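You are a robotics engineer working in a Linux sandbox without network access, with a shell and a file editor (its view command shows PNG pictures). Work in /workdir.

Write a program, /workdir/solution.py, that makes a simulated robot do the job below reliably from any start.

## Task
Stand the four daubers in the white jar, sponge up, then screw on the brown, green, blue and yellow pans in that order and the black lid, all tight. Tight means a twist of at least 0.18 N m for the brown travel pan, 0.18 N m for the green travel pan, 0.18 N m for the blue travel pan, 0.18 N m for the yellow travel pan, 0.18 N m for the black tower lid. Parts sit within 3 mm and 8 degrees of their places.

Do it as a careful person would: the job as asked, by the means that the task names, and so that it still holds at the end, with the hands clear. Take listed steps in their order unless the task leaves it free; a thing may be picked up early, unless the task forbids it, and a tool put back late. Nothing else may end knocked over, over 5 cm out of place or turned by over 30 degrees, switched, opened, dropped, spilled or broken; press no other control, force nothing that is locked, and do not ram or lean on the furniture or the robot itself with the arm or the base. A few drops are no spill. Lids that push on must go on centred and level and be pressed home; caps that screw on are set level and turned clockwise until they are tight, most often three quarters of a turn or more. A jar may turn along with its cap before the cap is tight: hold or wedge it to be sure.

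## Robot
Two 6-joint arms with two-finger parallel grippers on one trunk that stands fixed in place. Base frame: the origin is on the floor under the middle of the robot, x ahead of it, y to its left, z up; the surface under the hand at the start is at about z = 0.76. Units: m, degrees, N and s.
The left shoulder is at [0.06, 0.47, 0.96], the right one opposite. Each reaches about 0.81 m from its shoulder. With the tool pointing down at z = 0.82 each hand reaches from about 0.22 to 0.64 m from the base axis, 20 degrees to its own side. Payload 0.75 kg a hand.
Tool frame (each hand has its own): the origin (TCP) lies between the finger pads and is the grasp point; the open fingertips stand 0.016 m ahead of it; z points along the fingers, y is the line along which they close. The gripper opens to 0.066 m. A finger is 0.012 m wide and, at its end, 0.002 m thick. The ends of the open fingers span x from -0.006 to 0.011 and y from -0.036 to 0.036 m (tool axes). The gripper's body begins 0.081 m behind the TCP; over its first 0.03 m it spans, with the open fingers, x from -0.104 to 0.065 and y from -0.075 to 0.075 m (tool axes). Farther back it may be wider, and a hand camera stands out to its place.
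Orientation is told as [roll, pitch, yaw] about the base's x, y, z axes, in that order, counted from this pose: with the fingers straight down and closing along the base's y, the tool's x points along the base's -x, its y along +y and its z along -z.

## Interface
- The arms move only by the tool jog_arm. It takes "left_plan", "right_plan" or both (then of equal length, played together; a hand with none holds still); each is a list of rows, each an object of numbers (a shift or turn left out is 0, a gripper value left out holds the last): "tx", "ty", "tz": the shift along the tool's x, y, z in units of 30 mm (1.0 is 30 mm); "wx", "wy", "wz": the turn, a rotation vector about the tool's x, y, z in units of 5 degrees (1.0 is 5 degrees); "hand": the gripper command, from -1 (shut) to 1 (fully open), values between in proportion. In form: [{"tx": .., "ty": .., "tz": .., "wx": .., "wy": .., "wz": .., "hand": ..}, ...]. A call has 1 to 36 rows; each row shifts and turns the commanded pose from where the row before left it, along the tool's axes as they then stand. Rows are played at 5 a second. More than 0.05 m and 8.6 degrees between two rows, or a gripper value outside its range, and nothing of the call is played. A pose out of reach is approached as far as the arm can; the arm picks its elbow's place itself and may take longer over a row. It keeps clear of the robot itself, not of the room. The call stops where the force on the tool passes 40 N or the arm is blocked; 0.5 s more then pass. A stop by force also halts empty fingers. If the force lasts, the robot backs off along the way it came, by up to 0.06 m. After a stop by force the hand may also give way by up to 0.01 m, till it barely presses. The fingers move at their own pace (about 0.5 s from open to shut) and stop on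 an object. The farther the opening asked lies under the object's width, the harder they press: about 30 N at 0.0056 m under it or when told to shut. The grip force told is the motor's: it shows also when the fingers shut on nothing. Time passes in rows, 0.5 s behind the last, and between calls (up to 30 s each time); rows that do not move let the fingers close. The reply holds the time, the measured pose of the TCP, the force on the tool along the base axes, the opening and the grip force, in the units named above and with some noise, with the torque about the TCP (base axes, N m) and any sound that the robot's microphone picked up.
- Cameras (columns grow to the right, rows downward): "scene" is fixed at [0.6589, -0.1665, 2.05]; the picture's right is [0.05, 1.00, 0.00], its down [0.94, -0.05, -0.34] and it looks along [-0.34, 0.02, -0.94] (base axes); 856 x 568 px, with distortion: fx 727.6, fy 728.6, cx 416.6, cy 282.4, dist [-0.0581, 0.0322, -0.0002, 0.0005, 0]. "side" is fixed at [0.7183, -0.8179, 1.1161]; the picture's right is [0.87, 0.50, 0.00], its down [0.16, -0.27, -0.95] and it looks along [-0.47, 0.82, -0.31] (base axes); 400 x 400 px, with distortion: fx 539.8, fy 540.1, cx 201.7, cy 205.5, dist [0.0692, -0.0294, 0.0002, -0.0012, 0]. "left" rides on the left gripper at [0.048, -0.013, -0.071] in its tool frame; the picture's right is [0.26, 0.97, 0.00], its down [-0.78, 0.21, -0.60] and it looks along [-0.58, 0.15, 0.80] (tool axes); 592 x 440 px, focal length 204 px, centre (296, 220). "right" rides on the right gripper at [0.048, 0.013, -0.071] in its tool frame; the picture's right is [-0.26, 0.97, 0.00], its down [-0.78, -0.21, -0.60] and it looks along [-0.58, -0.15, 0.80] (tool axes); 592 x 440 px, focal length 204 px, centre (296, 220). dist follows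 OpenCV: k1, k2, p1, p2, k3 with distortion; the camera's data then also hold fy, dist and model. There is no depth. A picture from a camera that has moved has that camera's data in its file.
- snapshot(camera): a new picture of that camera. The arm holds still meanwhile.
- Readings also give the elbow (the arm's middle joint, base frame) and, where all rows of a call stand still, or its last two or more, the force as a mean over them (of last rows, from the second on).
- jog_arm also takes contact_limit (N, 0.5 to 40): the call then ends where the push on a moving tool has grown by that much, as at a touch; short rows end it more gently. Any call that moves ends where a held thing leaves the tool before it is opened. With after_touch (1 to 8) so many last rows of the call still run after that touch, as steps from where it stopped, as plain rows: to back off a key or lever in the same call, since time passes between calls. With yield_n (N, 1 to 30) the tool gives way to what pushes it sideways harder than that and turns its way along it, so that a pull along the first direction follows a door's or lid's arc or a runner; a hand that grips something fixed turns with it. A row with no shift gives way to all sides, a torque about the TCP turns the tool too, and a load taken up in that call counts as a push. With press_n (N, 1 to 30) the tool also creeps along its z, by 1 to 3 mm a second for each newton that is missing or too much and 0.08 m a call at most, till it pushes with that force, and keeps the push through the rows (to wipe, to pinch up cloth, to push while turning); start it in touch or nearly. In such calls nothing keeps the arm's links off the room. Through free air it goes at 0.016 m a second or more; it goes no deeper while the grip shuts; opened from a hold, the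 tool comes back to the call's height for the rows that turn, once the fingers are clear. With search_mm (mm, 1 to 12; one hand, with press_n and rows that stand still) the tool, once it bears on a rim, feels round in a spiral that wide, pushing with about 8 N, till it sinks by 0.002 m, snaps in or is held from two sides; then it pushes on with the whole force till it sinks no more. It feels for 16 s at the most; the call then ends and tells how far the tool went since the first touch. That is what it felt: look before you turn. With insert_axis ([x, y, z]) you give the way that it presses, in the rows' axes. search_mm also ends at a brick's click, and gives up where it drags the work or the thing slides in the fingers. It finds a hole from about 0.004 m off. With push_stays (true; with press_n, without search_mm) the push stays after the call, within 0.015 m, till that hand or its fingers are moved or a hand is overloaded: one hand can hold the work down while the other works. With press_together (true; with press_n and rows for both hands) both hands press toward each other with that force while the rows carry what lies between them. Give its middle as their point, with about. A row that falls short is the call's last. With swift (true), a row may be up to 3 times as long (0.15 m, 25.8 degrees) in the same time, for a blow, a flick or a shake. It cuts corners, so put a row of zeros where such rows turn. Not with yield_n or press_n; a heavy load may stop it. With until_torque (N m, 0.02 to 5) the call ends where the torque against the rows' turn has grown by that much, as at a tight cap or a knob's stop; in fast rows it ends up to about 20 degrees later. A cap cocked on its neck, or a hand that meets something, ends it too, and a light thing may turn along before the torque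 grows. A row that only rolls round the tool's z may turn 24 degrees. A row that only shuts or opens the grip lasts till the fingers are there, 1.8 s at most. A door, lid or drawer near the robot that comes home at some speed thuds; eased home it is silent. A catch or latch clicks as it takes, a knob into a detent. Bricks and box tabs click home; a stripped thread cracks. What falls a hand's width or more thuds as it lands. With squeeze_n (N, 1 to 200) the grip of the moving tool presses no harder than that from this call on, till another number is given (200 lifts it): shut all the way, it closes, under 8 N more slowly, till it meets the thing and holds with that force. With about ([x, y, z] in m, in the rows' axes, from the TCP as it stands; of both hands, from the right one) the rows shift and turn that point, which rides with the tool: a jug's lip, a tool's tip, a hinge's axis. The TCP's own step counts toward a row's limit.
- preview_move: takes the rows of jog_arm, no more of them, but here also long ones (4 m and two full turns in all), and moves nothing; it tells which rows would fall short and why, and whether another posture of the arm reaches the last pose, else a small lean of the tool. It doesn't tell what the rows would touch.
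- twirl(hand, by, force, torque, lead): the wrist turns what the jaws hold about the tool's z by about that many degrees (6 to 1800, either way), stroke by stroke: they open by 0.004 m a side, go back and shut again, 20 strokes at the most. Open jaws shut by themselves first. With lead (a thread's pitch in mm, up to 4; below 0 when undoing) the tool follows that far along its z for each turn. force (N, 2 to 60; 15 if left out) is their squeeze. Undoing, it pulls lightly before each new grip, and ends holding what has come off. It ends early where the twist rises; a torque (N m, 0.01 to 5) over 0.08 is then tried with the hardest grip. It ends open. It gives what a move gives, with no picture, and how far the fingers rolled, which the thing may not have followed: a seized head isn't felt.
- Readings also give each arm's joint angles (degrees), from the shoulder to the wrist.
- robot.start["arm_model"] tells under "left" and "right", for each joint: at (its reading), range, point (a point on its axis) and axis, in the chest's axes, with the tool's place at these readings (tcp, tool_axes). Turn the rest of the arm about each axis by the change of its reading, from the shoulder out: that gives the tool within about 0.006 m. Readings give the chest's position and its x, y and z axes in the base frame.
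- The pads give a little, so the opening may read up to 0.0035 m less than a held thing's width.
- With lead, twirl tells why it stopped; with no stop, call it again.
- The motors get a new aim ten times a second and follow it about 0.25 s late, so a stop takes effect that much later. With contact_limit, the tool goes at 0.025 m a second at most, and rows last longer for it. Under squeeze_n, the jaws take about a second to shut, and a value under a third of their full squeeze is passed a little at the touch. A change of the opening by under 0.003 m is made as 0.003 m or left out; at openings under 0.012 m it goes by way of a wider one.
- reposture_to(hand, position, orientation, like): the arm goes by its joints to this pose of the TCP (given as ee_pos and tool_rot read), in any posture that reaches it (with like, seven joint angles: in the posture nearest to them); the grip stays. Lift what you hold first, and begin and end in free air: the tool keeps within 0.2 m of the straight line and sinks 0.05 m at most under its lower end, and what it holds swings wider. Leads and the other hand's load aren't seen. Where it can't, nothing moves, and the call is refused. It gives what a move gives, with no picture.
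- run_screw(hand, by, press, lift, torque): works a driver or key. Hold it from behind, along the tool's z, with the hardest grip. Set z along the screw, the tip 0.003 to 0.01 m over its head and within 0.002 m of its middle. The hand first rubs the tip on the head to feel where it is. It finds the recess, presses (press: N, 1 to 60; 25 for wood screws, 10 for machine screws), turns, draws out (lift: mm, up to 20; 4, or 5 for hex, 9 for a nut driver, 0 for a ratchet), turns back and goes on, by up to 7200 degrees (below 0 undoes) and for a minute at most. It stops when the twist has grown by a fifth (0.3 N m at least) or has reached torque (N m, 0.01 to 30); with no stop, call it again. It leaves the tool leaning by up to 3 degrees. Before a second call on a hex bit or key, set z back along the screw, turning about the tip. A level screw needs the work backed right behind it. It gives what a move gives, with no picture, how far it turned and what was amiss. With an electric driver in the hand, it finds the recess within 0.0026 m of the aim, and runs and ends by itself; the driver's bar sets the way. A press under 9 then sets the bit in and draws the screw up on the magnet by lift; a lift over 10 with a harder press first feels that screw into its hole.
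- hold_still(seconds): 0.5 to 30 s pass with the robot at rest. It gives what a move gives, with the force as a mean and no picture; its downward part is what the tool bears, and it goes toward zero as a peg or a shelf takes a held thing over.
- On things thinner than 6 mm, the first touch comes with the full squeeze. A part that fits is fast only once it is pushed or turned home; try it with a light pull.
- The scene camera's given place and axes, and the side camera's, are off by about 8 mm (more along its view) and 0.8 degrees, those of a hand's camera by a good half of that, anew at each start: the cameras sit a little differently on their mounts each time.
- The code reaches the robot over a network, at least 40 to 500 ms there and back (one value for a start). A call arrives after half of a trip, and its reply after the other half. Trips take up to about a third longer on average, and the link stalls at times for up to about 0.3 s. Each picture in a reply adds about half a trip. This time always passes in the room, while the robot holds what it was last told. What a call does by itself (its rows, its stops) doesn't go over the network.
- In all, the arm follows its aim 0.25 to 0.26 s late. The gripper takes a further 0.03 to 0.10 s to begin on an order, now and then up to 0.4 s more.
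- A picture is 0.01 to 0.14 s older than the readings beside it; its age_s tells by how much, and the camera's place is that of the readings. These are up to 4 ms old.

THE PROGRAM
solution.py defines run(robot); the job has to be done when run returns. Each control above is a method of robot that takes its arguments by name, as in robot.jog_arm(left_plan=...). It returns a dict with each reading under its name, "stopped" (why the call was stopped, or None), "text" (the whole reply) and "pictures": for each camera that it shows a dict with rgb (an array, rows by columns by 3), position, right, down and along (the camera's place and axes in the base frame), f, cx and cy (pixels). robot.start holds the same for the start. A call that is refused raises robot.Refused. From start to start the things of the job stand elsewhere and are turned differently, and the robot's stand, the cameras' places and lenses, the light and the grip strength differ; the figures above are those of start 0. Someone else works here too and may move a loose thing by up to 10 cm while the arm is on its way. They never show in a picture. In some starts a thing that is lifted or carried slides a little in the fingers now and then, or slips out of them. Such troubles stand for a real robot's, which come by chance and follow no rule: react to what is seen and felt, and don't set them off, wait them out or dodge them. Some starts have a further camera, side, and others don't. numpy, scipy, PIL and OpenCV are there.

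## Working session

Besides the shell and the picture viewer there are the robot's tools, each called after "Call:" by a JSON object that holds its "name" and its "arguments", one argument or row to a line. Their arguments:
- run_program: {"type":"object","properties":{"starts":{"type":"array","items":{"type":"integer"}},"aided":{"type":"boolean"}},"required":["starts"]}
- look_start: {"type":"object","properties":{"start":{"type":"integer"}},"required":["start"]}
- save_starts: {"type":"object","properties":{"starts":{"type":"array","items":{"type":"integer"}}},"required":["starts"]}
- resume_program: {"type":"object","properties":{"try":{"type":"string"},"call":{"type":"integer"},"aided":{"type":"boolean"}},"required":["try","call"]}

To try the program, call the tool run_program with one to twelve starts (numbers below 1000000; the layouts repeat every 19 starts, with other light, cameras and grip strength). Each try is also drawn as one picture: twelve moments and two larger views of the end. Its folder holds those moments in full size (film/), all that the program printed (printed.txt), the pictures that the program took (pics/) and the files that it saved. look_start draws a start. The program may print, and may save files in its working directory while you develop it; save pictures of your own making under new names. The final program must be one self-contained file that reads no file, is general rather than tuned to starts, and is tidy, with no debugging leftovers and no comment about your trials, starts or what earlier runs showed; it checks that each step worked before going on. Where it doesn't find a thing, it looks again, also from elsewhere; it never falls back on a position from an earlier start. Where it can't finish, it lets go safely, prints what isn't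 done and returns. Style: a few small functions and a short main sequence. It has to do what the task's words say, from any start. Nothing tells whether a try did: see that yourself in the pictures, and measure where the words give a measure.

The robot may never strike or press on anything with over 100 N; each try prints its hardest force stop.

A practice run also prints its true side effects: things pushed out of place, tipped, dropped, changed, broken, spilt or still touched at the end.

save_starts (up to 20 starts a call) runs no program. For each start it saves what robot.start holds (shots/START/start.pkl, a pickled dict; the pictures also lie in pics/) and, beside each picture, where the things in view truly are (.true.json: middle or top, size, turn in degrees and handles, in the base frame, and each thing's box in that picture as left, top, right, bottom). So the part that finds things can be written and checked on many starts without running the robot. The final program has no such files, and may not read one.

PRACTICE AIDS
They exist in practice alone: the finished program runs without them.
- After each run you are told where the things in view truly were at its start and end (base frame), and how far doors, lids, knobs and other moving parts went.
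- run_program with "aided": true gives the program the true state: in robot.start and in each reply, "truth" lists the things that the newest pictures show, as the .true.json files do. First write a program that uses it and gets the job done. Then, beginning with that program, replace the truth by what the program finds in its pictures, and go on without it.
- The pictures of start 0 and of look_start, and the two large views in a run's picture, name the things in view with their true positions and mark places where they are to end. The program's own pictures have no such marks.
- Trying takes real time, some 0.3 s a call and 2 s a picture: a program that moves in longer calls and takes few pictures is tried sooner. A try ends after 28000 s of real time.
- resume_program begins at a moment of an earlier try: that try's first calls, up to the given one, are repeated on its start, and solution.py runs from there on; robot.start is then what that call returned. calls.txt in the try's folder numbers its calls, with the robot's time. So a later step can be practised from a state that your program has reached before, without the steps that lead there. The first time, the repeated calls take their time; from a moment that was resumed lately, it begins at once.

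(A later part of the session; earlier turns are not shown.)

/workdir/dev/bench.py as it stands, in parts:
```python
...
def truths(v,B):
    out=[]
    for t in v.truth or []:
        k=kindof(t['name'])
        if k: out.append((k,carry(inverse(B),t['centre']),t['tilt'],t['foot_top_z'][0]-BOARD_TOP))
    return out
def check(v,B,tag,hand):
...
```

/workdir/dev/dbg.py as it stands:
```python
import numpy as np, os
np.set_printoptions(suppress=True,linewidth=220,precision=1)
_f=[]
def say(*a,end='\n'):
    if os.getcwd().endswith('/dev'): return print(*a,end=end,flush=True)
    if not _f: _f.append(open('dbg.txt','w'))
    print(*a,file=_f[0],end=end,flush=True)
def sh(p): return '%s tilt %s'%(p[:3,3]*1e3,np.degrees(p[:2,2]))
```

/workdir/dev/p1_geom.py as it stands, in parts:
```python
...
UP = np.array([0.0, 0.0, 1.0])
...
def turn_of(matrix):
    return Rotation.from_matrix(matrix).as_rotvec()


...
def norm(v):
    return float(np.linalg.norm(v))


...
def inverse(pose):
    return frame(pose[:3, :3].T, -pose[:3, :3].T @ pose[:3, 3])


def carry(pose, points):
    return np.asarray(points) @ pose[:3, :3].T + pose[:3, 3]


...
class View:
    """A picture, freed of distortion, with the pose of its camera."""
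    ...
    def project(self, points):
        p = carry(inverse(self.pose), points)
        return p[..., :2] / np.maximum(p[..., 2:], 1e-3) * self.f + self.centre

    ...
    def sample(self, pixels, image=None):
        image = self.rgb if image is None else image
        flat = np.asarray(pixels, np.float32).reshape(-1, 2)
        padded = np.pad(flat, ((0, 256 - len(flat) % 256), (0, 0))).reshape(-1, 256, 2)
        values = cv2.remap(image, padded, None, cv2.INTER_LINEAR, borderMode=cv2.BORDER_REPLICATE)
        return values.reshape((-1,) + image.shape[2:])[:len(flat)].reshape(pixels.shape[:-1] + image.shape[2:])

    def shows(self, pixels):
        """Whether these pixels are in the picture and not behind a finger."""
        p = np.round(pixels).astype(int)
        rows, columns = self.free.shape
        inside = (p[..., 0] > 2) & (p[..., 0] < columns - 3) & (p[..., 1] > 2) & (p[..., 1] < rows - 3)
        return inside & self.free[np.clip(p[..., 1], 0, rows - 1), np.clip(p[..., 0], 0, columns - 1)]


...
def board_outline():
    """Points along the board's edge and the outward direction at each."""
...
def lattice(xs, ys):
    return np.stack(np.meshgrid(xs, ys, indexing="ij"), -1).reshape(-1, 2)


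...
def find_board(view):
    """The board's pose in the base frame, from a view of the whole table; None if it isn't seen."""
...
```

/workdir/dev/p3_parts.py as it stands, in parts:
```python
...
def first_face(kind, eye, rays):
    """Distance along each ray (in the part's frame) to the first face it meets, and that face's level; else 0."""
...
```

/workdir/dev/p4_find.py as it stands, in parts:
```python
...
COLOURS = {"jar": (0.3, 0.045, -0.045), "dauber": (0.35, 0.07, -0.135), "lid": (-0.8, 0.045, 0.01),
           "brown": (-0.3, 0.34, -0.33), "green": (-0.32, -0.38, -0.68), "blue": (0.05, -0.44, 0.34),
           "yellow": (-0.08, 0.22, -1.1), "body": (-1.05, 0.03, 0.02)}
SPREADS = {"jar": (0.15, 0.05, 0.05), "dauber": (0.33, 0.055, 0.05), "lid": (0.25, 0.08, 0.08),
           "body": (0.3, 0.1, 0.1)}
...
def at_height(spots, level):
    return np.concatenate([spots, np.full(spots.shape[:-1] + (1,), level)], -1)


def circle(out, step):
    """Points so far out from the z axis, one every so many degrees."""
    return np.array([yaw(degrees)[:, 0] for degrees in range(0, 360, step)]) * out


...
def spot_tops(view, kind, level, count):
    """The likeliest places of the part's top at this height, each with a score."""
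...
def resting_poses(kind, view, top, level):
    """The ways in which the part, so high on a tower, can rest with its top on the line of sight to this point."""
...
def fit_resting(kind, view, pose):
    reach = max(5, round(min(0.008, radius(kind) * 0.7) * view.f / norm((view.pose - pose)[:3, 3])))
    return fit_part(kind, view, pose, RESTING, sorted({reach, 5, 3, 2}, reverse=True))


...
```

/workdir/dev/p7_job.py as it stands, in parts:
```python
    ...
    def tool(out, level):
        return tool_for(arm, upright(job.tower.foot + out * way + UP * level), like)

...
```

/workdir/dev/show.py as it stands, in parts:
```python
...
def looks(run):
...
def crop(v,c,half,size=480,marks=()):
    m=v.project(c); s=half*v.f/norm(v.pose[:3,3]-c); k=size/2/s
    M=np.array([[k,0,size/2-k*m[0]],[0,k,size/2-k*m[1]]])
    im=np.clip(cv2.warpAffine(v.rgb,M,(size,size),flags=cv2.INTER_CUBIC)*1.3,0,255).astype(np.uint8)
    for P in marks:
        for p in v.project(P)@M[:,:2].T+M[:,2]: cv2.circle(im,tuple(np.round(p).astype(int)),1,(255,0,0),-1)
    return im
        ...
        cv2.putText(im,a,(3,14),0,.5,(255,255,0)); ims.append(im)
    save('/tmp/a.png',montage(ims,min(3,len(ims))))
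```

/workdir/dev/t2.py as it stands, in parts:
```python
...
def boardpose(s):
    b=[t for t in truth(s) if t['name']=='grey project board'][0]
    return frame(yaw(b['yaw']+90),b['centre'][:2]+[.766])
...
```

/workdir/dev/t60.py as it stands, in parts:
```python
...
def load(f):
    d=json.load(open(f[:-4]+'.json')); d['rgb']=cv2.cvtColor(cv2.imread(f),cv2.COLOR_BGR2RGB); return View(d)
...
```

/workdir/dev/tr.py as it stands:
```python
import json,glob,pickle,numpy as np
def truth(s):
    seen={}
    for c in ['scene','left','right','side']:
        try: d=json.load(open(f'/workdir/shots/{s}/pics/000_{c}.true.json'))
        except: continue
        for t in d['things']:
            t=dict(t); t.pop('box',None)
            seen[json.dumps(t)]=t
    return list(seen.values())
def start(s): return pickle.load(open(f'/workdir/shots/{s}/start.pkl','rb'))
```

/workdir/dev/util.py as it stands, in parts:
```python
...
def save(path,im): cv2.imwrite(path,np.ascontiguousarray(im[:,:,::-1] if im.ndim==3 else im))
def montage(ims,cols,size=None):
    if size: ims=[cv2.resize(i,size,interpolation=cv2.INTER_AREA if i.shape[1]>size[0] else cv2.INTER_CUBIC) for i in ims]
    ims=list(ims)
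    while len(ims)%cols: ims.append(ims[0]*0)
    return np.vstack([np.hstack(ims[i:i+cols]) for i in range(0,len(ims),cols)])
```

Call:
{"name": "save_starts", "arguments": {
  "starts": [3000,3001,3002,3003,3004,3005,3006,3007,3008,3009,3010,3011,3012,3013,3014,3015,3016,3017,3018,3019]
}}

```text
shots/3000: start.pkl, pics/000_scene.true.json, pics/000_right.true.json, pics/000_left.true.json, pics/000_side.true.json
shots/3001: start.pkl, pics/000_scene.true.json, pics/000_right.true.json, pics/000_left.true.json, pics/000_side.true.json
shots/3002: start.pkl, pics/000_scene.true.json, pics/000_right.true.json, pics/000_left.true.json, pics/000_side.true.json
shots/3003: start.pkl, pics/000_scene.true.json, pics/000_right.true.json, pics/000_left.true.json, pics/000_side.true.json
shots/3004: start.pkl, pics/000_scene.true.json, pics/000_right.true.json, pics/000_left.true.json, pics/000_side.true.json
shots/3005: start.pkl, pics/000_scene.true.json, pics/000_right.true.json, pics/000_left.true.json, pics/000_side.true.json
shots/3006: start.pkl, pics/000_scene.true.json, pics/000_right.true.json, pics/000_left.true.json, pics/000_side.true.json
shots/3007: start.pkl, pics/000_scene.true.json, pics/000_right.true.json, pics/000_left.true.json, pics/000_side.true.json
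shots/3008: start.pkl, pics/000_scene.true.json, pics/000_right.true.json, pics/000_left.true.json, pics/000_side.true.json
shots/3009: start.pkl, pics/000_scene.true.json, pics/000_right.true.json, pics/000_left.true.json, pics/000_side.true.json
shots/3010: start.pkl, pics/000_scene.true.json, pics/000_right.true.json, pics/000_left.true.json, pics/000_side.true.json
shots/3011: start.pkl, pics/000_scene.true.json, pics/000_right.true.json, pics/000_left.true.json, pics/000_side.true.json
shots/3012: start.pkl, pics/000_scene.true.json, pics/000_right.true.json, pics/000_left.true.json, pics/000_side.true.json
shots/3013: start.pkl, pics/000_scene.true.json, pics/000_right.true.json, pics/000_left.true.json, pics/000_side.true.json
shots/3014: start.pkl, pics/000_scene.true.json, pics/000_right.true.json, pics/000_left.true.json, pics/000_side.true.json
shots/3015: start.pkl, pics/000_scene.true.json, pics/000_right.true.json, pics/000_left.true.json, pics/000_side.true.json
shots/3016: start.pkl, pics/000_scene.true.json, pics/000_right.true.json, pics/000_left.true.json, pics/000_side.true.json
shots/3017: start.pkl, pics/000_scene.true.json, pics/000_right.true.json, pics/000_left.true.json, pics/000_side.true.json
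shots/3018: start.pkl, pics/000_scene.true.json, pics/000_right.true.json, pics/000_left.true.json, pics/000_side.true.json
shots/3019: start.pkl, pics/000_scene.true.json, pics/000_right.true.json, pics/000_left.true.json, pics/000_side.true.json
```

```bash
cd /workdir/dev; cat > bench2.py <<'E'
import sys; args=sys.argv[1:]; sys.argv=sys.argv[:1]
from bench import *; import os,json
from tr import truth
S=[int(a) for a in args] or sorted(int(d) for d in os.listdir('/workdir/shots'))
for s in S:
    st=pickle.load(open(f'/workdir/shots/{s}/start.pkl','rb')); v=View(st['pictures']['scene']); B=find_board(v)
    T=t2.boardpose(s)
    if B is None or norm((B-T)[:2,3])>.04 or abs(np.degrees(turn_of(B[:3,:3]@T[:3,:3].T)[2]))>3: print(s,'BOARD',B is not None and (B-T)[:2,3]); continue
    v.truth=json.load(open(f'/workdir/shots/{s}/pics/000_scene.true.json'))['things']; check(v,T,'start %d (%d)'%(s,s%19),0)
print(N)
E
time python bench2.py 2>&1 | tail -120
```

```text
[0, 0]
start 0 (0) jar MISS [-39.6  77.7  17. ] 0 999
start 3 (3) dauber MISS [-134.  -67.    1.] 90 163
start 3 (3) lid FALSE rank 1 of 1 [-173.9 -167.5    0.8] 0
start 4 (4) blue MISS [-94.3  12.3   9. ] 0 999
start 4 (4) yellow MISS [-35.7 223.    9. ] 0 999
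start 6 (6) dauber MISS [-131.2  -68.7    1. ] 90 235
start 12 (12) brown MISS [ 109. -130.    9.] 0 999
start 12 (12) blue MISS [ -92. -265.    8.] 9 999
start 100 (5) dauber MISS [ 130.3 -178.6    1. ] 90 10
start 103 (8) brown MISS [  98.4 -151.7    9. ] 0 999
start 103 (8) yellow MISS [ 51.4 160.9   9. ] 0 999
105 BOARD [0. 0.]
start 108 (13) lid FALSE rank 1 of 1 [-189.   -15.8    0.9] 0
start 109 (14) jar MISS [97. 94. 17.] 0 9
start 109 (14) dauber MISS [128. 174.   8.] 0 9
start 109 (14) dauber MISS [-130.  -32.    1.] 90 9
start 109 (14) dauber MISS [-130.   61.    1.] 90 9
start 109 (14) dauber MISS [-83.   3.  14.] 0 8
start 109 (14) brown MISS [  52. -242.    9.] 0 8
start 109 (14) green MISS [ 62. 226.   9.] 0 9
start 109 (14) blue MISS [ -63. -100.    9.] 0 999
start 109 (14) yellow MISS [19. 80.  9.] 0 9
start 109 (14) lid MISS [102. -32.   7.] 0 9
start 111 (16) blue MISS [ -89.9 -197.     9. ] 0 999
start 111 (16) lid MISS [-45.5 -12.4   7. ] 0 999
start 115 (1) green MISS [-34.8 219.4   9. ] 0 999
start 115 (1) lid MISS [  38.7 -211.4    7. ] 0 999
start 117 (3) green MISS [-75. 179.   9.] 0 999
start 117 (3) blue MISS [   0. -147.    9.] 0 999
start 1010 (3) dauber MISS [-134.  -67.    1.] 90 17
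start 1013 (6) lid MISS [  -2.7 -270.     5. ] 10 999
start 1029 (3) blue MISS [   0. -147.    9.] 0 999
start 1029 (3) lid FALSE rank 1 of 1 [-171.9  212.4    0.8] 0
start 1032 (6) dauber POSE [-131.2  -68.7    1. ] 90
start 1059 (14) blue MISS [ -63. -100.    9.] 0 999
start 1059 (14) lid FALSE rank 1 of 1 [-203.1 -116.2    0.8] 0
start 1067 (3) lid FALSE rank 1 of 1 [-170.   146.1    0.8] 0
start 1089 (6) brown MISS [ 100.8 -238.8    9. ] 12 999
start 1108 (6) dauber MISS [-131.2  -68.7    1. ] 90 236
start 1146 (6) lid MISS [  -2.7 -270.     5. ] 10 999
start 1165 (6) dauber FALSE rank 4 of 4 [-185.7 -201.8    1.2] 90
start 1184 (6) blue MISS [ 110.  -116.9    9. ] 0 999
start 2000 (5) yellow MISS [-91.1 173.9   9. ] 0 999
start 2002 (7) blue MISS [ -40.5 -186.5    9. ] 0 999
start 2003 (8) blue MISS [ -51.7 -124.9    9. ] 0 999
start 2004 (9) lid FALSE rank 1 of 1 [-180.1  182.3    0.8] 0
start 2009 (14) blue MISS [ -63. -100.    9.] 0 999
start 2013 (18) brown MISS [ 125.6 -196.2    7. ] 8 999
start 2017 (3) lid FALSE rank 1 of 1 [-171.3  176.3    0.9] 0
2018 BOARD [0. 0.]
start 3001 (18) brown MISS [ 125.6 -196.2    7. ] 8 999
start 3004 (2) dauber MISS [130. -79.   8.] 0 114
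start 3006 (4) lid MISS [  65.2 -275.7    5. ] 8 999
start 3007 (5) lid FALSE rank 1 of 1 [-181.5  270.7    0.9] 0
start 3008 (6) dauber MISS [-131.2  -68.7    1. ] 90 236
start 3009 (7) brown MISS [-12.8 -62.5   9. ] 0 999
start 3010 (8) blue MISS [ -51.7 -124.9    9. ] 0 999
start 3013 (11) brown MISS [ -57.8 -280.1    7. ] 8 999
start 3013 (11) lid FALSE rank 1 of 1 [-172.1  -89.2    0.9] 0
start 3014 (12) brown MISS [ 109. -130.    9.] 0 999
start 3017 (15) dauber MISS [ -37.4 -182.8   14. ] 0 7
start 3017 (15) lid FALSE rank 1 of 1 [ 25.8 336.4   0.9] 0
start 3019 (17) brown MISS [ 105.2 -113.9    9. ] 0 999
[970, 0]
real	4m12.653s
user	4m0.138s
sys	0m16.993s
```

```bash
cd /workdir/dev; cat > t62.py <<'E'
from show import *; import pickle,t2
L=[(0,-39.6,77.7),(3,-134,-67),(4,-94,12),(4,-36,223),(6,-131,-69),(12,109,-130),(12,-92,-265),(100,130,-179),(103,98,-152),(103,51,161),(109,-63,-100),(111,-90,-197),(111,-45,-12),(115,-35,219),(115,39,-211),(117,-75,179),(117,0,-147),(1010,-134,-67),(1013,-3,-270),(1029,0,-147),(1032,-131,-69),(1059,-63,-100),(1089,101,-239),(1108,-131,-69),(1146,-3,-270),(1184,110,-117),(2000,-91,174),(2002,-40,-186),(2003,-52,-125),(2009,-63,-100),(2013,126,-196),(3001,126,-196),(3004,130,-79),(3006,65,-276),(3008,-131,-69),(3009,-13,-62),(3010,-52,-125),(3013,-58,-280),(3014,109,-130),(3017,-37,-183),(3019,105,-114),(1165,-186,-202)]
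ims=[]
for s,x,y in L:
    st=pickle.load(open(f'/workdir/shots/{s}/start.pkl','rb')); v=View(st['pictures']['scene']); B=find_board(v)
    im=crop(v,np.array([x,y,10])/1e3,.05,190); cv2.putText(im,str(s),(3,14),0,.5,(255,255,0)); ims.append(im)
save('/tmp/a.png',montage(ims,7))
ims=[]
for s in (105,2018,109):
    st=pickle.load(open(f'/workdir/shots/{s}/start.pkl','rb')); v=View(st['pictures']['scene']); B=find_board(v); T=t2.boardpose(s); print(s,(B-T)[:2,3]*1e3,np.degrees(turn_of(B[:3,:3]@T[:3,:3].T)),v.margin)
    im=v.rgb.clip(0,255).astype('u1').copy()
    for p in v.project(board_outline()[0]): cv2.circle(im,tuple(np.round(p).astype(int)),1,(255,0,0),-1)
    ims.append(im)
save('/tmp/b.png',montage(ims,2,(700,465)))
E
python t62.py
```

```text
105 [17. 41.] [ 0.  0. -1.] 0.26037794
2018 [ 4. 13.] [ 0.  0. -3.] 0.3324936
109 [ -1. -12.] [0. 0. 0.] 0.2958452
```

View /tmp/a.png

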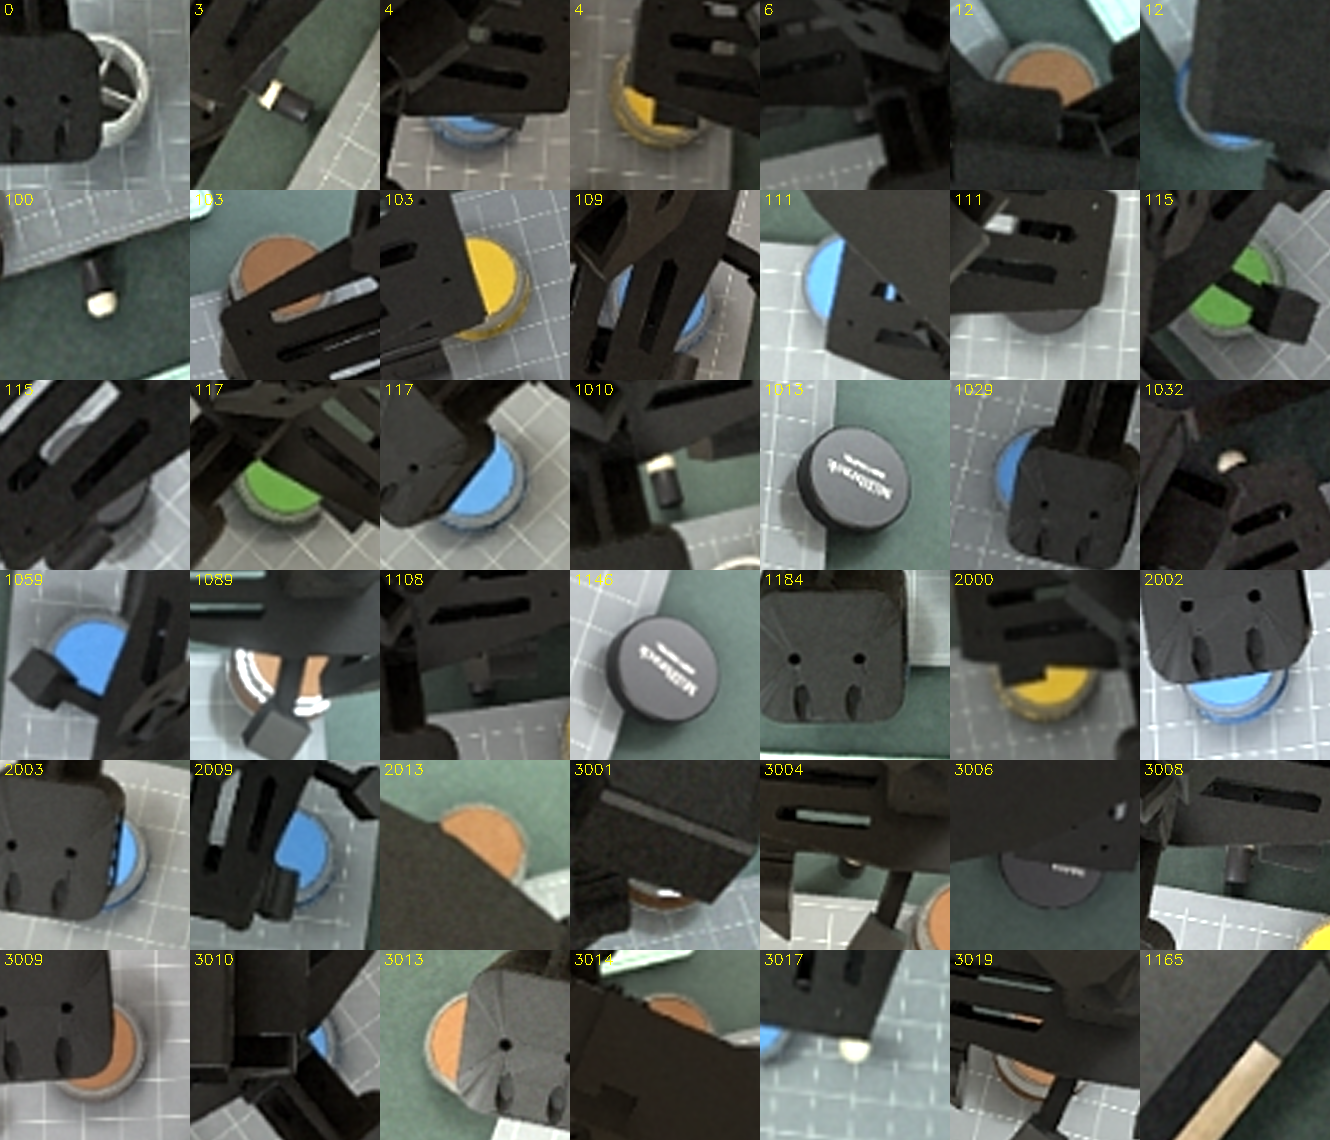

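View /tmp/b.png

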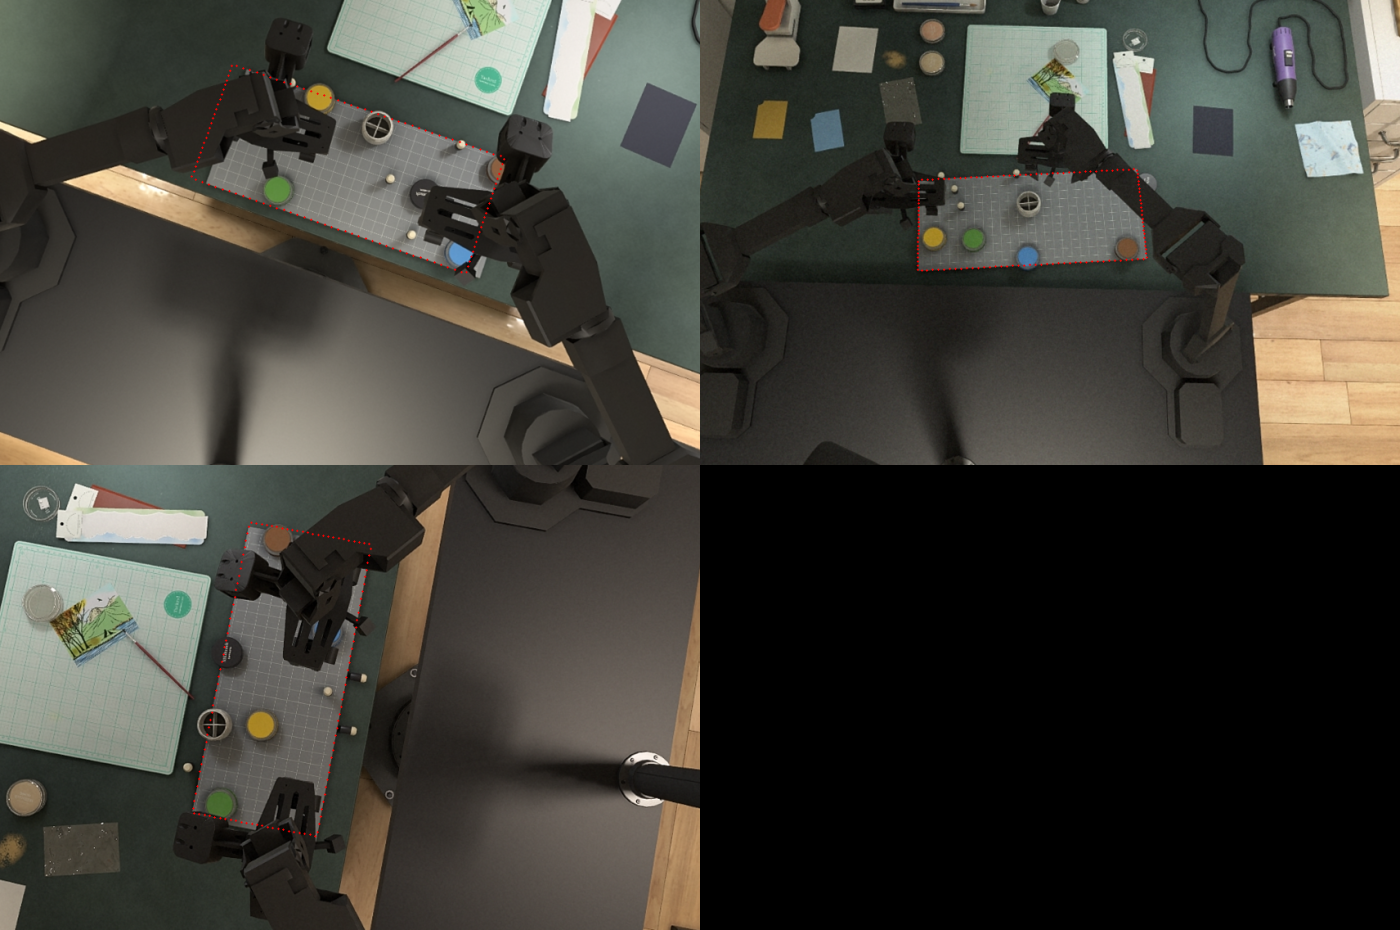

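```bash
cd /workdir/dev; sed -n 20,60p t36.py
```

```text
    else: job.loose.append(goal)
    arm.load=None
    print(' [%s %s%d %s R%.2f]'%(goal.kind[:3],arm.side[0],arm.g.lean,(goal.foot[:2]*1e3).astype(int),norm((goal.foot-job.right.shoulder)[:2])),end='')
p6_handle.take=fake_take; p6_handle.park=lambda *a:None; p6_handle.put_down=fake_put; p6_handle.say=lambda *a:None
def play(job):
    t0=time.time()
    try:
        for i in range(5):
            if not well_placed(job): move_part(job, job.tower, lambda spot: site_cost(job, spot, 0.08))
        if not well_placed(job): raise Trouble('not placed')
        for k in ['dauber']*4+CAPS:
            if not any(p.kind==k for p in job.loose): continue
            fetch(job,k); job.right.load=None
            if k!='dauber': l=cap_level(CAPS.index(k)); job.tower=Part(k,upright(job.tower.foot+UP*l),l)
    except Trouble as e: print(' TROUBLE',e,end='')
    print(' %.0fs'%(time.time()-t0),flush=True)
if __name__=='__main__':
  for s in map(int,sys.argv[1:]) if sys.argv[1:] else range(19):
    job=mkjob(s); print(s,len(job.loose),'R%.2f'%norm((job.tower.foot-job.right.shoulder)[:2]),end=''); play(job)
```

```bash
cd /workdir/dev; python - <<'E'
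import os; from tr import truth; import t2, numpy as np
from p1_geom import *
for s in sorted(map(int,os.listdir('/workdir/shots')),key=lambda s:(s%19,s)):
    B=t2.boardpose(s); L=[t for t in truth(s) if t['name']=='dauber' and t['tilt']>45]
    if L: print(s%19,s,'board %.3f %.3f yaw %.0f'%(*B[:2,3],np.degrees(np.arctan2(B[1,0],B[0,0]))),[(t['centre'][:2]) for t in L])
E
(python t36.py 1010 1029 1048 1067 1086 1013 1032 1051 1070 1089 > /tmp/p1.txt & python t36.py 1108 1127 1146 1165 1184 1021 1040 1059 1078 1097 > /tmp/p2.txt; wait); cat /tmp/p1.txt /tmp/p2.txt | cut -c1-330
```

```text
3 3 board 0.395 -0.033 yaw 0 [[0.261, -0.1]]
3 117 board 0.395 -0.033 yaw 0 [[0.261, -0.1]]
3 1010 board 0.395 -0.033 yaw 0 [[0.261, -0.1]]
3 1029 board 0.395 -0.033 yaw 0 [[0.261, -0.1]]
3 1048 board 0.395 -0.033 yaw 0 [[0.261, -0.1]]
3 1067 board 0.395 -0.033 yaw 0 [[0.261, -0.1]]
3 1086 board 0.395 -0.033 yaw 0 [[0.261, -0.1]]
3 2017 board 0.395 -0.033 yaw 0 [[0.261, -0.1]]
3 3005 board 0.395 -0.033 yaw 0 [[0.261, -0.1]]
5 5 board 0.386 -0.065 yaw -2 [[0.51, -0.248]]
5 100 board 0.386 -0.065 yaw -2 [[0.51, -0.248]]
5 119 board 0.386 -0.065 yaw -2 [[0.51, -0.248]]
5 2000 board 0.386 -0.065 yaw -2 [[0.51, -0.248]]
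5 2019 board 0.386 -0.065 yaw -2 [[0.51, -0.248]]
5 3007 board 0.386 -0.065 yaw -2 [[0.51, -0.248]]
6 6 board 0.352 -0.035 yaw 1 [[0.222, -0.106]]
6 101 board 0.352 -0.035 yaw 1 [[0.222, -0.106]]
6 1013 board 0.352 -0.035 yaw 1 [[0.222, -0.106]]
6 1032 board 0.352 -0.035 yaw 1 [[0.222, -0.106]]
6 1051 board 0.352 -0.035 yaw 1 [[0.222, -0.106]]
6 1070 board 0.352 -0.035 yaw 1 [[0.222, -0.106]]
6 1089 board 0.352 -0.035 yaw 1 [[0.222, -0.106]]
6 1108 board 0.352 -0.035 yaw 1 [[0.222, -0.106]]
6 1127 board 0.352 -0.035 yaw 1 [[0.222, -0.106]]
6 1146 board 0.352 -0.035 yaw 1 [[0.222, -0.106]]
6 1165 board 0.352 -0.035 yaw 1 [[0.222, -0.106]]
6 1184 board 0.352 -0.035 yaw 1 [[0.222, -0.106]]
6 2001 board 0.352 -0.035 yaw 1 [[0.222, -0.106]]
6 3008 board 0.352 -0.035 yaw 1 [[0.222, -0.106]]
14 14 board 0.405 -0.050 yaw 0 [[0.275, -0.082], [0.275, 0.011]]
14 109 board 0.405 -0.050 yaw 0 [[0.275, -0.082], [0.275, 0.011]]
14 1021 board 0.405 -0.050 yaw 0 [[0.275, -0.082], [0.275, 0.011]]
14 1040 board 0.405 -0.050 yaw 0 [[0.275, -0.082], [0.275, 0.011]]
14 1059 board 0.405 -0.050 yaw 0 [[0.275, -0.082], [0.275, 0.011]]
14 1078 board 0.405 -0.050 yaw 0 [[0.275, -0.082], [0.275, 0.011]]
14 1097 board 0.405 -0.050 yaw 0 [[0.275, -0.082], [0.275, 0.011]]
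14 2009 board 0.405 -0.050 yaw 0 [[0.275, -0.082], [0.275, 0.011]]
14 3016 board 0.405 -0.050 yaw 0 [[0.275, -0.082], [0.275, 0.011]]
1010 9 R0.49 [dau r90 [ -75 -120] R0.41] [dau r-45 [ -75 -120] R0.41] [dau l24 [-75   0] R0.51] [gre l0 [-75  44] R0.55] [yel l12 [-75  29] R0.53] 2s
1029 9 R0.49 [dau r90 [ -75 -120] R0.41] [dau r-45 [ -75 -120] R0.41] [dau l24 [-75   0] R0.51] [gre l0 [-75  44] R0.55] [yel l12 [-75  29] R0.53] 2s
1048 9 R0.49 [dau r90 [ -75 -120] R0.41] [dau r-45 [ -75 -120] R0.41] [dau l24 [-75   0] R0.51] [gre l0 [-75  44] R0.55] [yel l12 [-75  29] R0.53] 2s
1067 9 R0.49 [dau r90 [ -75 -120] R0.41] [dau r-45 [ -75 -120] R0.41] [dau l24 [-75   0] R0.51] [gre l0 [-75  44] R0.55] [yel l12 [-75  29] R0.53] 2s
1086 9 R0.49 [dau r90 [ -75 -120] R0.41] [dau r-45 [ -75 -120] R0.41] [dau l24 [-75   0] R0.51] [gre l0 [-75  44] R0.55] [yel l12 [-75  29] R0.53] 2s
1013 9 R0.50 [dau r90 [-45 -90] R0.42] [dau r-45 [-45 -90] R0.42] [dau l12 [-30   0] R0.51] [dau l0 [-30  44] R0.55] [dau l0 [-30  44] R0.55] [gre l0 [-30  44] R0.55] 3s
1032 9 R0.50 [dau r90 [-45 -90] R0.42] [dau r-45 [-45 -90] R0.42] [dau l12 [-30   0] R0.51] [dau l0 [-30  44] R0.55] [dau l0 [-30  44] R0.55] [gre l0 [-30  44] R0.55] 3s
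1051 9 R0.50 [dau r90 [-45 -90] R0.42] [dau r-45 [-45 -90] R0.42] [dau l12 [-30   0] R0.51] [dau l0 [-30  44] R0.55] [dau l0 [-30  44] R0.55] [gre l0 [-30  44] R0.55] 3s
1070 9 R0.50 [dau r90 [-45 -90] R0.42] [dau r-45 [-45 -90] R0.42] [dau l12 [-30   0] R0.51] [dau l0 [-30  44] R0.55] [dau l0 [-30  44] R0.55] [gre l0 [-30  44] R0.55] 3s
1089 9 R0.50 [dau r90 [-45 -90] R0.42] [dau r-45 [-45 -90] R0.42] [dau l12 [-30   0] R0.51] [dau l0 [-30  44] R0.55] [dau l0 [-30  44] R0.55] [gre l0 [-30  44] R0.55] 3s
1108 9 R0.50 [dau r90 [-45 -90] R0.42] [dau r-45 [-45 -90] R0.42] [dau l12 [-30   0] R0.51] [dau l0 [-30  44] R0.55] [dau l0 [-30  44] R0.55] [gre l0 [-30  44] R0.55] 3s
1127 9 R0.50 [dau r90 [-45 -90] R0.42] [dau r-45 [-45 -90] R0.42] [dau l12 [-30   0] R0.51] [dau l0 [-30  44] R0.55] [dau l0 [-30  44] R0.55] [gre l0 [-30  44] R0.55] 3s
1146 9 R0.50 [dau r90 [-45 -90] R0.42] [dau r-45 [-45 -90] R0.42] [dau l12 [-30   0] R0.51] [dau l0 [-30  44] R0.55] [dau l0 [-30  44] R0.55] [gre l0 [-30  44] R0.55] 3s
1165 9 R0.50 [dau r90 [-45 -90] R0.42] [dau r-45 [-45 -90] R0.42] [dau l12 [-30   0] R0.51] [dau l0 [-30  44] R0.55] [dau l0 [-30  44] R0.55] [gre l0 [-30  44] R0.55] 3s
1184 9 R0.49 [dau r90 [-45 -90] R0.42] [dau r-45 [-45 -90] R0.42] [dau l12 [-30   0] R0.51] [dau l0 [-30  44] R0.55] [dau l0 [-30  44] R0.55] [gre l0 [-30  44] R0.55] 3s
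1021 9 R0.68 [jar l36 [-45 -30] R0.49] [dau r90 [ 15 -90] R0.49] [dau r45 [ 15 -90] R0.49] [dau r90 [ 15 -90] R0.49] [dau r45 [ 15 -90] R0.49] [dau l24 [-75  14] R0.51] [gre l12 [-75  29] R0.52] [yel l12 [-75  29] R0.52] [lid r24 [  30 -105] R0.49] 4s
1040 9 R0.68 [jar l36 [-45 -30] R0.49] [dau r90 [ 15 -90] R0.49] [dau r45 [ 15 -90] R0.49] [dau r90 [ 15 -90] R0.49] [dau r45 [ 15 -90] R0.49] [dau l24 [-75  14] R0.51] [gre l12 [-75  29] R0.52] [yel l12 [-75  29] R0.52] [lid r24 [  30 -105] R0.49] 4s
1059 9 R0.68 [jar l36 [-45 -30] R0.49] [dau r90 [ 15 -90] R0.49] [dau r45 [ 15 -90] R0.49] [dau r90 [ 15 -90] R0.49] [dau r45 [ 15 -90] R0.49] [dau l24 [-75  14] R0.51] [gre l12 [-75  29] R0.52] [yel l12 [-75  29] R0.52] [lid r24 [  30 -105] R0.49] 4s
1078 9 R0.68 [jar l36 [-45 -30] R0.49] [dau r90 [ 15 -90] R0.49] [dau r45 [ 15 -90] R0.49] [dau r90 [ 15 -90] R0.49] [dau r45 [ 15 -90] R0.49] [dau l24 [-75  14] R0.51] [gre l12 [-75  29] R0.52] [yel l12 [-75  29] R0.52] [lid r24 [  30 -105] R0.49] 4s
1097 9 R0.68 [jar l36 [-45 -30] R0.49] [dau r90 [ 15 -90] R0.49] [dau r45 [ 15 -90] R0.49] [dau r90 [ 15 -90] R0.49] [dau r45 [ 15 -90] R0.49] [dau l24 [-75  14] R0.51] [gre l12 [-75  29] R0.53] [yel l12 [-75  29] R0.53] [lid r24 [  30 -105] R0.49] 4s
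```

```bash
cd /workdir/dev; cat > mkset.py <<'E'
import sys; sys.argv=sys.argv[:1]
from bench import *; import os,json,glob
D=[]
def add(v,B,tag,hand):
    T=truths(v,B); w=copy.copy(v); w.rgb=v.rgb.clip(0,255).round().astype('u1'); w.free=np.packbits(v.free); w.truth=None; D.append((tag,hand,w,T))
for s in sorted(int(d) for d in os.listdir('/workdir/shots')):
    if s in (105,109,2018): continue
    st=pickle.load(open(f'/workdir/shots/{s}/start.pkl','rb')); v=View(st['pictures']['scene']); find_board(v)
    v.truth=json.load(open(f'/workdir/shots/{s}/pics/000_scene.true.json'))['things']; add(v,t2.boardpose(s),'s%d'%s,0)
for f in sorted(glob.glob('/workdir/runs/*/log.pkl')):
    a=f.split('/')[-2]
    if int(a[:3])<29: continue
    try: V=looks(a)
    except Exception as e: print(a,e); continue
    if not V or V[1].truth is None: continue
    B=t2.boardpose(int(re.search(r'start(\d+)',a)[1])%19); pose=None; k=0; n0=len(D)
    for n,v in V.items():
        T=truths(v,B); ly=any(t[0]=='dauber' and t[2]>45 and t[3]<.002 for t in T); k+=1
        if v.cam=='scene':
            if pose is None:
                if find_board(v) is None: break
                pose=v.pose
            v.pose=pose
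            if n==1 or (ly and k%2) or k%8==0: add(v,B,'%s:%d'%(a,n),0)
        elif hasattr(v,'tool') and (ly or (v.tool[2,3]>.15) or k%8==0): add(v,B,'%s:%d'%(a,n),1)
    print(a,len(D)-n0,end='; ',flush=True)
pickle.dump(D,open('/tmp/set.pkl','wb')); print(len(D))
E
time python mkset.py; free -g
```

```text
[0, 0]
029_start1 14; 029_start14 18; 029_start6 80; 029_start9 20; 030_start9 2; 031_start9 2; 032_start1 19; 032_start12 20; 032_start14 30; 032_start3 17; 032_start5 36; 032_start6 12; 034_start0 19; 034_start2 19; 034_start3 29; 034_start4 19; 034_start6 22; 034_start7 8; 035_start10 19; 035_start11 20; 035_start12 20; 035_start13 13; 035_start14 56; 035_start15 17; 035_start16 59; 035_start17 17; 035_start18 24; 035_start7 19; 035_start8 20; 037_start13 24; 037_start16 23; 037_start19 18; 037_start24 45; 037_start25 32; 037_start29 19; 037_start31 36; 037_start35 19; 038_start24 37; 038_start25 21; 038_start31 32; 038_start40 23; 038_start41 27; 038_start42 18; 038_start45 17; 038_start46 19; 039_start31 4; 040_start40 4; 042_start13 22; 042_start31 28; 042_start40 18; 042_start47 21; 042_start48 22; 042_start49 22; 042_start52 47; 042_start53 27; 043_start24 29; 043_start53 18; 043_start54 19; 043_start55 19; 043_start56 21; 043_start58 18; 045_start204 24; 045_start209 19; 049_start204 55; 049_start209 29; 051_start215 94; 1736
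               total        used        free      shared  buff/cache   available
Mem:               3           0           3           0           0           3
Swap:              0           0           0
real	4m13.832s
user	4m9.555s
sys	0m18.564s
```

```bash
cd /workdir/dev; cat > dset.py <<'E'
from show import *; import pickle,os
def split():
    D=pickle.load(open('/tmp/set.pkl','rb')); os.makedirs('/tmp/set',exist_ok=True)
    for i,d in enumerate(D): pickle.dump(d,open('/tmp/set/%d.pkl'%i,'wb'))
    os.remove('/tmp/set.pkl')
def get(i):
    tag,hand,v,T=pickle.load(open('/tmp/set/%d.pkl'%i,'rb')); sh_=v.rgb.shape[:2]
    v.rgb=v.rgb.astype('f4'); v.free=np.unpackbits(v.free)[:sh_[0]*sh_[1]].reshape(sh_).astype(bool); return tag,hand,v,T
NSET=1736
def colours(view):
    pixels = view.project(at_height(lattice(np.arange(-0.1, 0.1, 0.007), np.arange(-0.25, 0.25, 0.007)), 0))
    board = view.sample(pixels[view.shows(pixels)] if view.shows(pixels).sum() > 20 else pixels)
    colourful = np.ptp(np.log(board + 8), axis=1)
    board = board[colourful <= max(0.25, np.percentile(colourful, 20))]
    grey = np.median(board[board.mean(1) >= np.percentile(board.mean(1), 35)], 0)
    ratio = np.log((cv2.GaussianBlur(view.rgb, (0, 0), 0.8).clip(0) + 8) / (grey + 8))
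    return np.float32(np.stack([ratio.mean(2), ratio[..., 0] - ratio[..., 1], ratio[..., 2] - ratio[..., 1]], 2))
if __name__=='__main__': split()
E
python dset.py; cat > t63.py <<'E'
from dset import *; import sys,p4_find
def render(view,pose):
    centre=carry(pose,UP*.016); pts=centre+lattice(*[np.arange(-.021,.0211,.001)]*2)@view.pose[:3,:2].T
    pixels=view.project(pts); eye=carry(inverse(pose),view.pose[:3,3])
    _,lv=first_face('dauber',eye,carry(inverse(pose),pts)-eye)
    near=np.linalg.norm(pixels-view.project(carry(pose,UP*.023)),axis=1)*norm(view.pose[:3,3]-centre)/view.f
    return pixels,lv,near
out=[]
p4_find.COLOURS['dauber']=(0.2,0.075,-0.145); p4_find.SPREADS['dauber']=(0.5,0.055,0.055)
for i in range(int(sys.argv[1]),NSET,2):
    tag,hand,v,T=get(i); C=colours(v); cache={}
    def lk(view,kind):
        if kind not in cache: cache[kind]=np.float32(np.exp(-(((C-COLOURS[kind])/SPREADS.get(kind,(.35,.1,.13)))**2).sum(2)/2)*v.free)
        return cache[kind]
    p4_find.likeness=lk
    for j,(score,top) in enumerate(spot_tops(v,'dauber',.028,8)):
        for pose in resting_poses('dauber',v,top,0.):
            pose,q=fit_resting('dauber',v,pose)
            px,lv,near=render(v,pose); s=v.shows(px)
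            out.append(dict(i=i,tag=tag,hand=hand,j=j,score=score,q=q,pose=pose,lv=lv.astype('i1'),near=near.astype('f2'),shown=s,col=v.sample(px,C).astype('f2'),T=T,dist=norm(v.pose[:3,3]-pose[:3,3])))
pickle.dump(out,open('/tmp/cand%s.pkl'%sys.argv[1],'wb')); print(len(out))
E
time (OMP_NUM_THREADS=1 python t63.py 0 & OMP_NUM_THREADS=1 python t63.py 1; wait)
```

```text
7778
7948
real	1m28.197s
user	2m50.898s
sys	0m2.489s
```

```bash
cd /workdir/dev; cat > t64.py <<'E'
from dset import *; import collections
C=pickle.load(open('/tmp/cand0.pkl','rb'))+pickle.load(open('/tmp/cand1.pkl','rb'))
def label(c):
    mid=carry(c['pose'],UP*.014); ly=c['pose'][2,2]<.7; sp=carry(c['pose'],UP*.024)
    best='false'
    for k,p,t,z in c['T']:
        if k=='jar' and norm((p-sp)[:2])<.035: return 'jar'
    for k,p,t,z in c['T']:
        if k!='dauber': continue
        d=norm((mid-p)[:2])
        if z>.002:
            if d<.15 and c['hand']: best='held' if best=='false' else best
            continue
        if d<.005 and ly==(t>45): return 'lying' if ly else 'stand'
        if norm((sp-p)[:2])<.03: best='wrong'
    return best
for c in C: c['lab']=label(c)
def lk(c,m,s): return np.exp(-(((c['col'].astype('f4')-m)/s)**2).sum(1)/2)
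def feats(c,m=(.2,.075,-.145),s=(.5,.055,.055)):
    L=lk(c,m,s); B=lk(c,COLOURS['body'],SPREADS['body']); sh_=c['shown']; lv=c['lv']
    sp=(lv==1)&sh_; bo=(lv==-1)&sh_; ar=(lv!=1)&sh_&(c['near']<.013)
    f=lambda x,m:x[m].mean() if m.sum()>8 else np.nan
    return f(L,sp),f(L,ar),f(B,bo),f(c['col'][:,0].astype('f4'),bo)
if __name__=='__main__':
  print(collections.Counter(c['lab'] for c in C))
  np.set_printoptions(precision=2,suppress=True,linewidth=150)
  for hand in (0,1):
    for lab in ('stand','lying','wrong','false'):
        S=[c for c in C if c['lab']==lab and c['hand']==hand]; F=np.array([[c['score'],c['q'],*feats(c)] for c in S])
        print(hand,lab,len(S)); 
        for n,col in zip(['score','q','in','around','body','bodylog'],F.T): print('    %8s'%n,np.nanpercentile(col,[0,1,5,25,50,75,95,99,100]))
  for lab in ('stand','lying'):
    X=np.array([np.median(c['col'][(c['lv']==1)&c['shown']].astype('f4'),0) for c in C if c['lab']==lab and ((c['lv']==1)&c['shown']).sum()>20]); print(lab,np.percentile(X,[1,5,50,95,99],axis=0).T)
    X=np.array([np.median(c['col'][(c['lv']==-1)&c['shown']].astype('f4'),0) for c in C if c['lab']==lab and ((c['lv']==-1)&c['shown']).sum()>40]); print(lab,'body',np.percentile(X,[1,5,50,95,99],axis=0).T)
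E
python t64.py
```

```text
Counter({'false': 5064, 'held': 4060, 'jar': 3800, 'stand': 1215, 'lying': 814, 'wrong': 773})
0 stand 840
       score [0.48 0.69 0.78 0.84 0.87 0.9  0.94 0.95 0.97]
           q [0.56 0.61 0.74 0.85 0.92 0.97 1.   1.   1.  ]
          in [0.27 0.47 0.62 0.73 0.79 0.83 0.87 0.89 0.9 ]
      around [0.01 0.02 0.04 0.07 0.09 0.12 0.15 0.18 0.19]
        body [0.   0.   0.01 0.08 0.17 0.32 0.47 0.54 0.56]
     bodylog [-1.51 -1.44 -0.94 -0.69 -0.57 -0.43 -0.17 -0.03  0.09]
0 lying 400
       score [0.67 0.68 0.7  0.79 0.85 0.88 0.9  0.91 0.91]
           q [0.43 0.55 0.59 0.7  0.84 0.87 0.96 0.99 1.  ]
          in [0.48 0.52 0.56 0.68 0.81 0.83 0.85 0.87 0.88]
      around [0.01 0.01 0.02 0.04 0.06 0.08 0.13 0.16 0.23]
        body [0.33 0.39 0.47 0.55 0.59 0.62 0.65 0.7  0.71]
     bodylog [-1.28 -1.18 -1.1  -0.98 -0.94 -0.89 -0.79 -0.73 -0.7 ]
0 wrong 349
       score [0.62 0.67 0.71 0.81 0.86 0.89 0.92 0.94 0.94]
           q [0.2  0.23 0.29 0.44 0.52 0.59 0.69 0.73 0.78]
          in [0.31 0.33 0.46 0.54 0.7  0.83 0.89 0.9  0.91]
      around [0.01 0.01 0.01 0.04 0.12 0.21 0.25 0.29 0.29]
        body [0.01 0.07 0.18 0.25 0.37 0.58 0.74 0.78 0.81]
     bodylog [-1.61 -1.44 -1.07 -0.93 -0.7  -0.51 -0.43 -0.37 -0.33]
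0 false 1437
       score [0.15 0.15 0.17 0.23 0.28 0.33 0.41 0.5  0.51]
           q [0.06 0.13 0.18 0.27 0.34 0.42 0.53 0.6  0.73]
          in [0.   0.   0.02 0.14 0.22 0.35 0.51 0.67 0.77]
      around [0.01 0.02 0.04 0.08 0.11 0.17 0.32 0.42 0.54]
        body [0.   0.   0.   0.01 0.11 0.51 0.71 0.78 0.82]
     bodylog [-1.4  -1.31 -1.23 -1.   -0.65 -0.24  0.06  0.31  0.57]
1 stand 375
       score [0.2  0.26 0.41 0.68 0.77 0.85 0.89 0.92 0.93]
           q [0.2  0.28 0.79 0.88 0.93 0.97 1.   1.   1.  ]
          in [0.18 0.33 0.4  0.69 0.8  0.85 0.88 0.9  0.92]
      around [0.01 0.02 0.04 0.06 0.09 0.17 0.33 0.4  0.5 ]
        body [0.04 0.04 0.06 0.18 0.34 0.45 0.6  0.67 0.76]
     bodylog [-1.85 -1.77 -1.72 -1.4  -1.11 -0.78 -0.53 -0.44 -0.31]
1 lying 414
       score [0.28 0.29 0.5  0.61 0.71 0.79 0.87 0.91 0.92]
           q [0.14 0.18 0.41 0.66 0.85 0.92 0.99 1.   1.  ]
          in [0.16 0.23 0.38 0.67 0.75 0.84 0.89 0.91 0.92]
      around [0.01 0.01 0.02 0.03 0.05 0.1  0.24 0.4  0.62]
        body [0.23 0.28 0.36 0.51 0.58 0.64 0.69 0.7  0.7 ]
     bodylog [-1.57 -1.44 -1.26 -1.06 -1.   -0.89 -0.67 -0.57 -0.5 ]
1 wrong 424
       score [0.2  0.2  0.32 0.6  0.75 0.84 0.89 0.92 0.93]
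           q [0.   0.11 0.17 0.29 0.4  0.51 0.75 0.92 1.  ]
          in [0.02 0.08 0.16 0.37 0.61 0.82 0.89 0.91 0.93]
      around [0.   0.   0.01 0.05 0.29 0.54 0.86 0.93 0.95]
        body [0.   0.   0.02 0.2  0.28 0.34 0.68 0.8  0.86]
     bodylog [-1.91 -1.86 -1.47 -0.98 -0.68 -0.48 -0.27  0.01  0.11]
1 false 3627
       score [0.15 0.15 0.17 0.22 0.28 0.34 0.49 0.62 0.74]
           q [0.04 0.08 0.11 0.2  0.27 0.37 0.49 0.6  0.83]
          in [0.   0.05 0.09 0.23 0.48 0.69 0.81 0.87 0.95]
      around [0.   0.   0.03 0.13 0.36 0.56 0.74 0.82 0.93]
        body [0.   0.   0.   0.02 0.12 0.35 0.65 0.73 0.93]
     bodylog [-1.4  -1.31 -1.03 -0.77 -0.59 -0.29  0.21  0.49  0.63]
stand [[-0.14  0.05  0.26  0.38  0.44]
 [ 0.04  0.05  0.07  0.08  0.09]
 [-0.2  -0.17 -0.14 -0.11 -0.09]]
stand body [[-1.81 -1.71 -0.73 -0.44 -0.34]
 [-0.06 -0.01  0.02  0.04  0.06]
 [-0.16 -0.11 -0.05  0.    0.01]]
lying [[-0.46 -0.37  0.22  0.4   0.47]
 [ 0.05  0.06  0.07  0.1   0.11]
 [-0.2  -0.18 -0.14 -0.12 -0.12]]
lying body [[-1.26 -1.14 -0.94 -0.75 -0.66]
 [ 0.01  0.02  0.03  0.06  0.07]
 [-0.07 -0.05 -0.02  0.01  0.01]]
```

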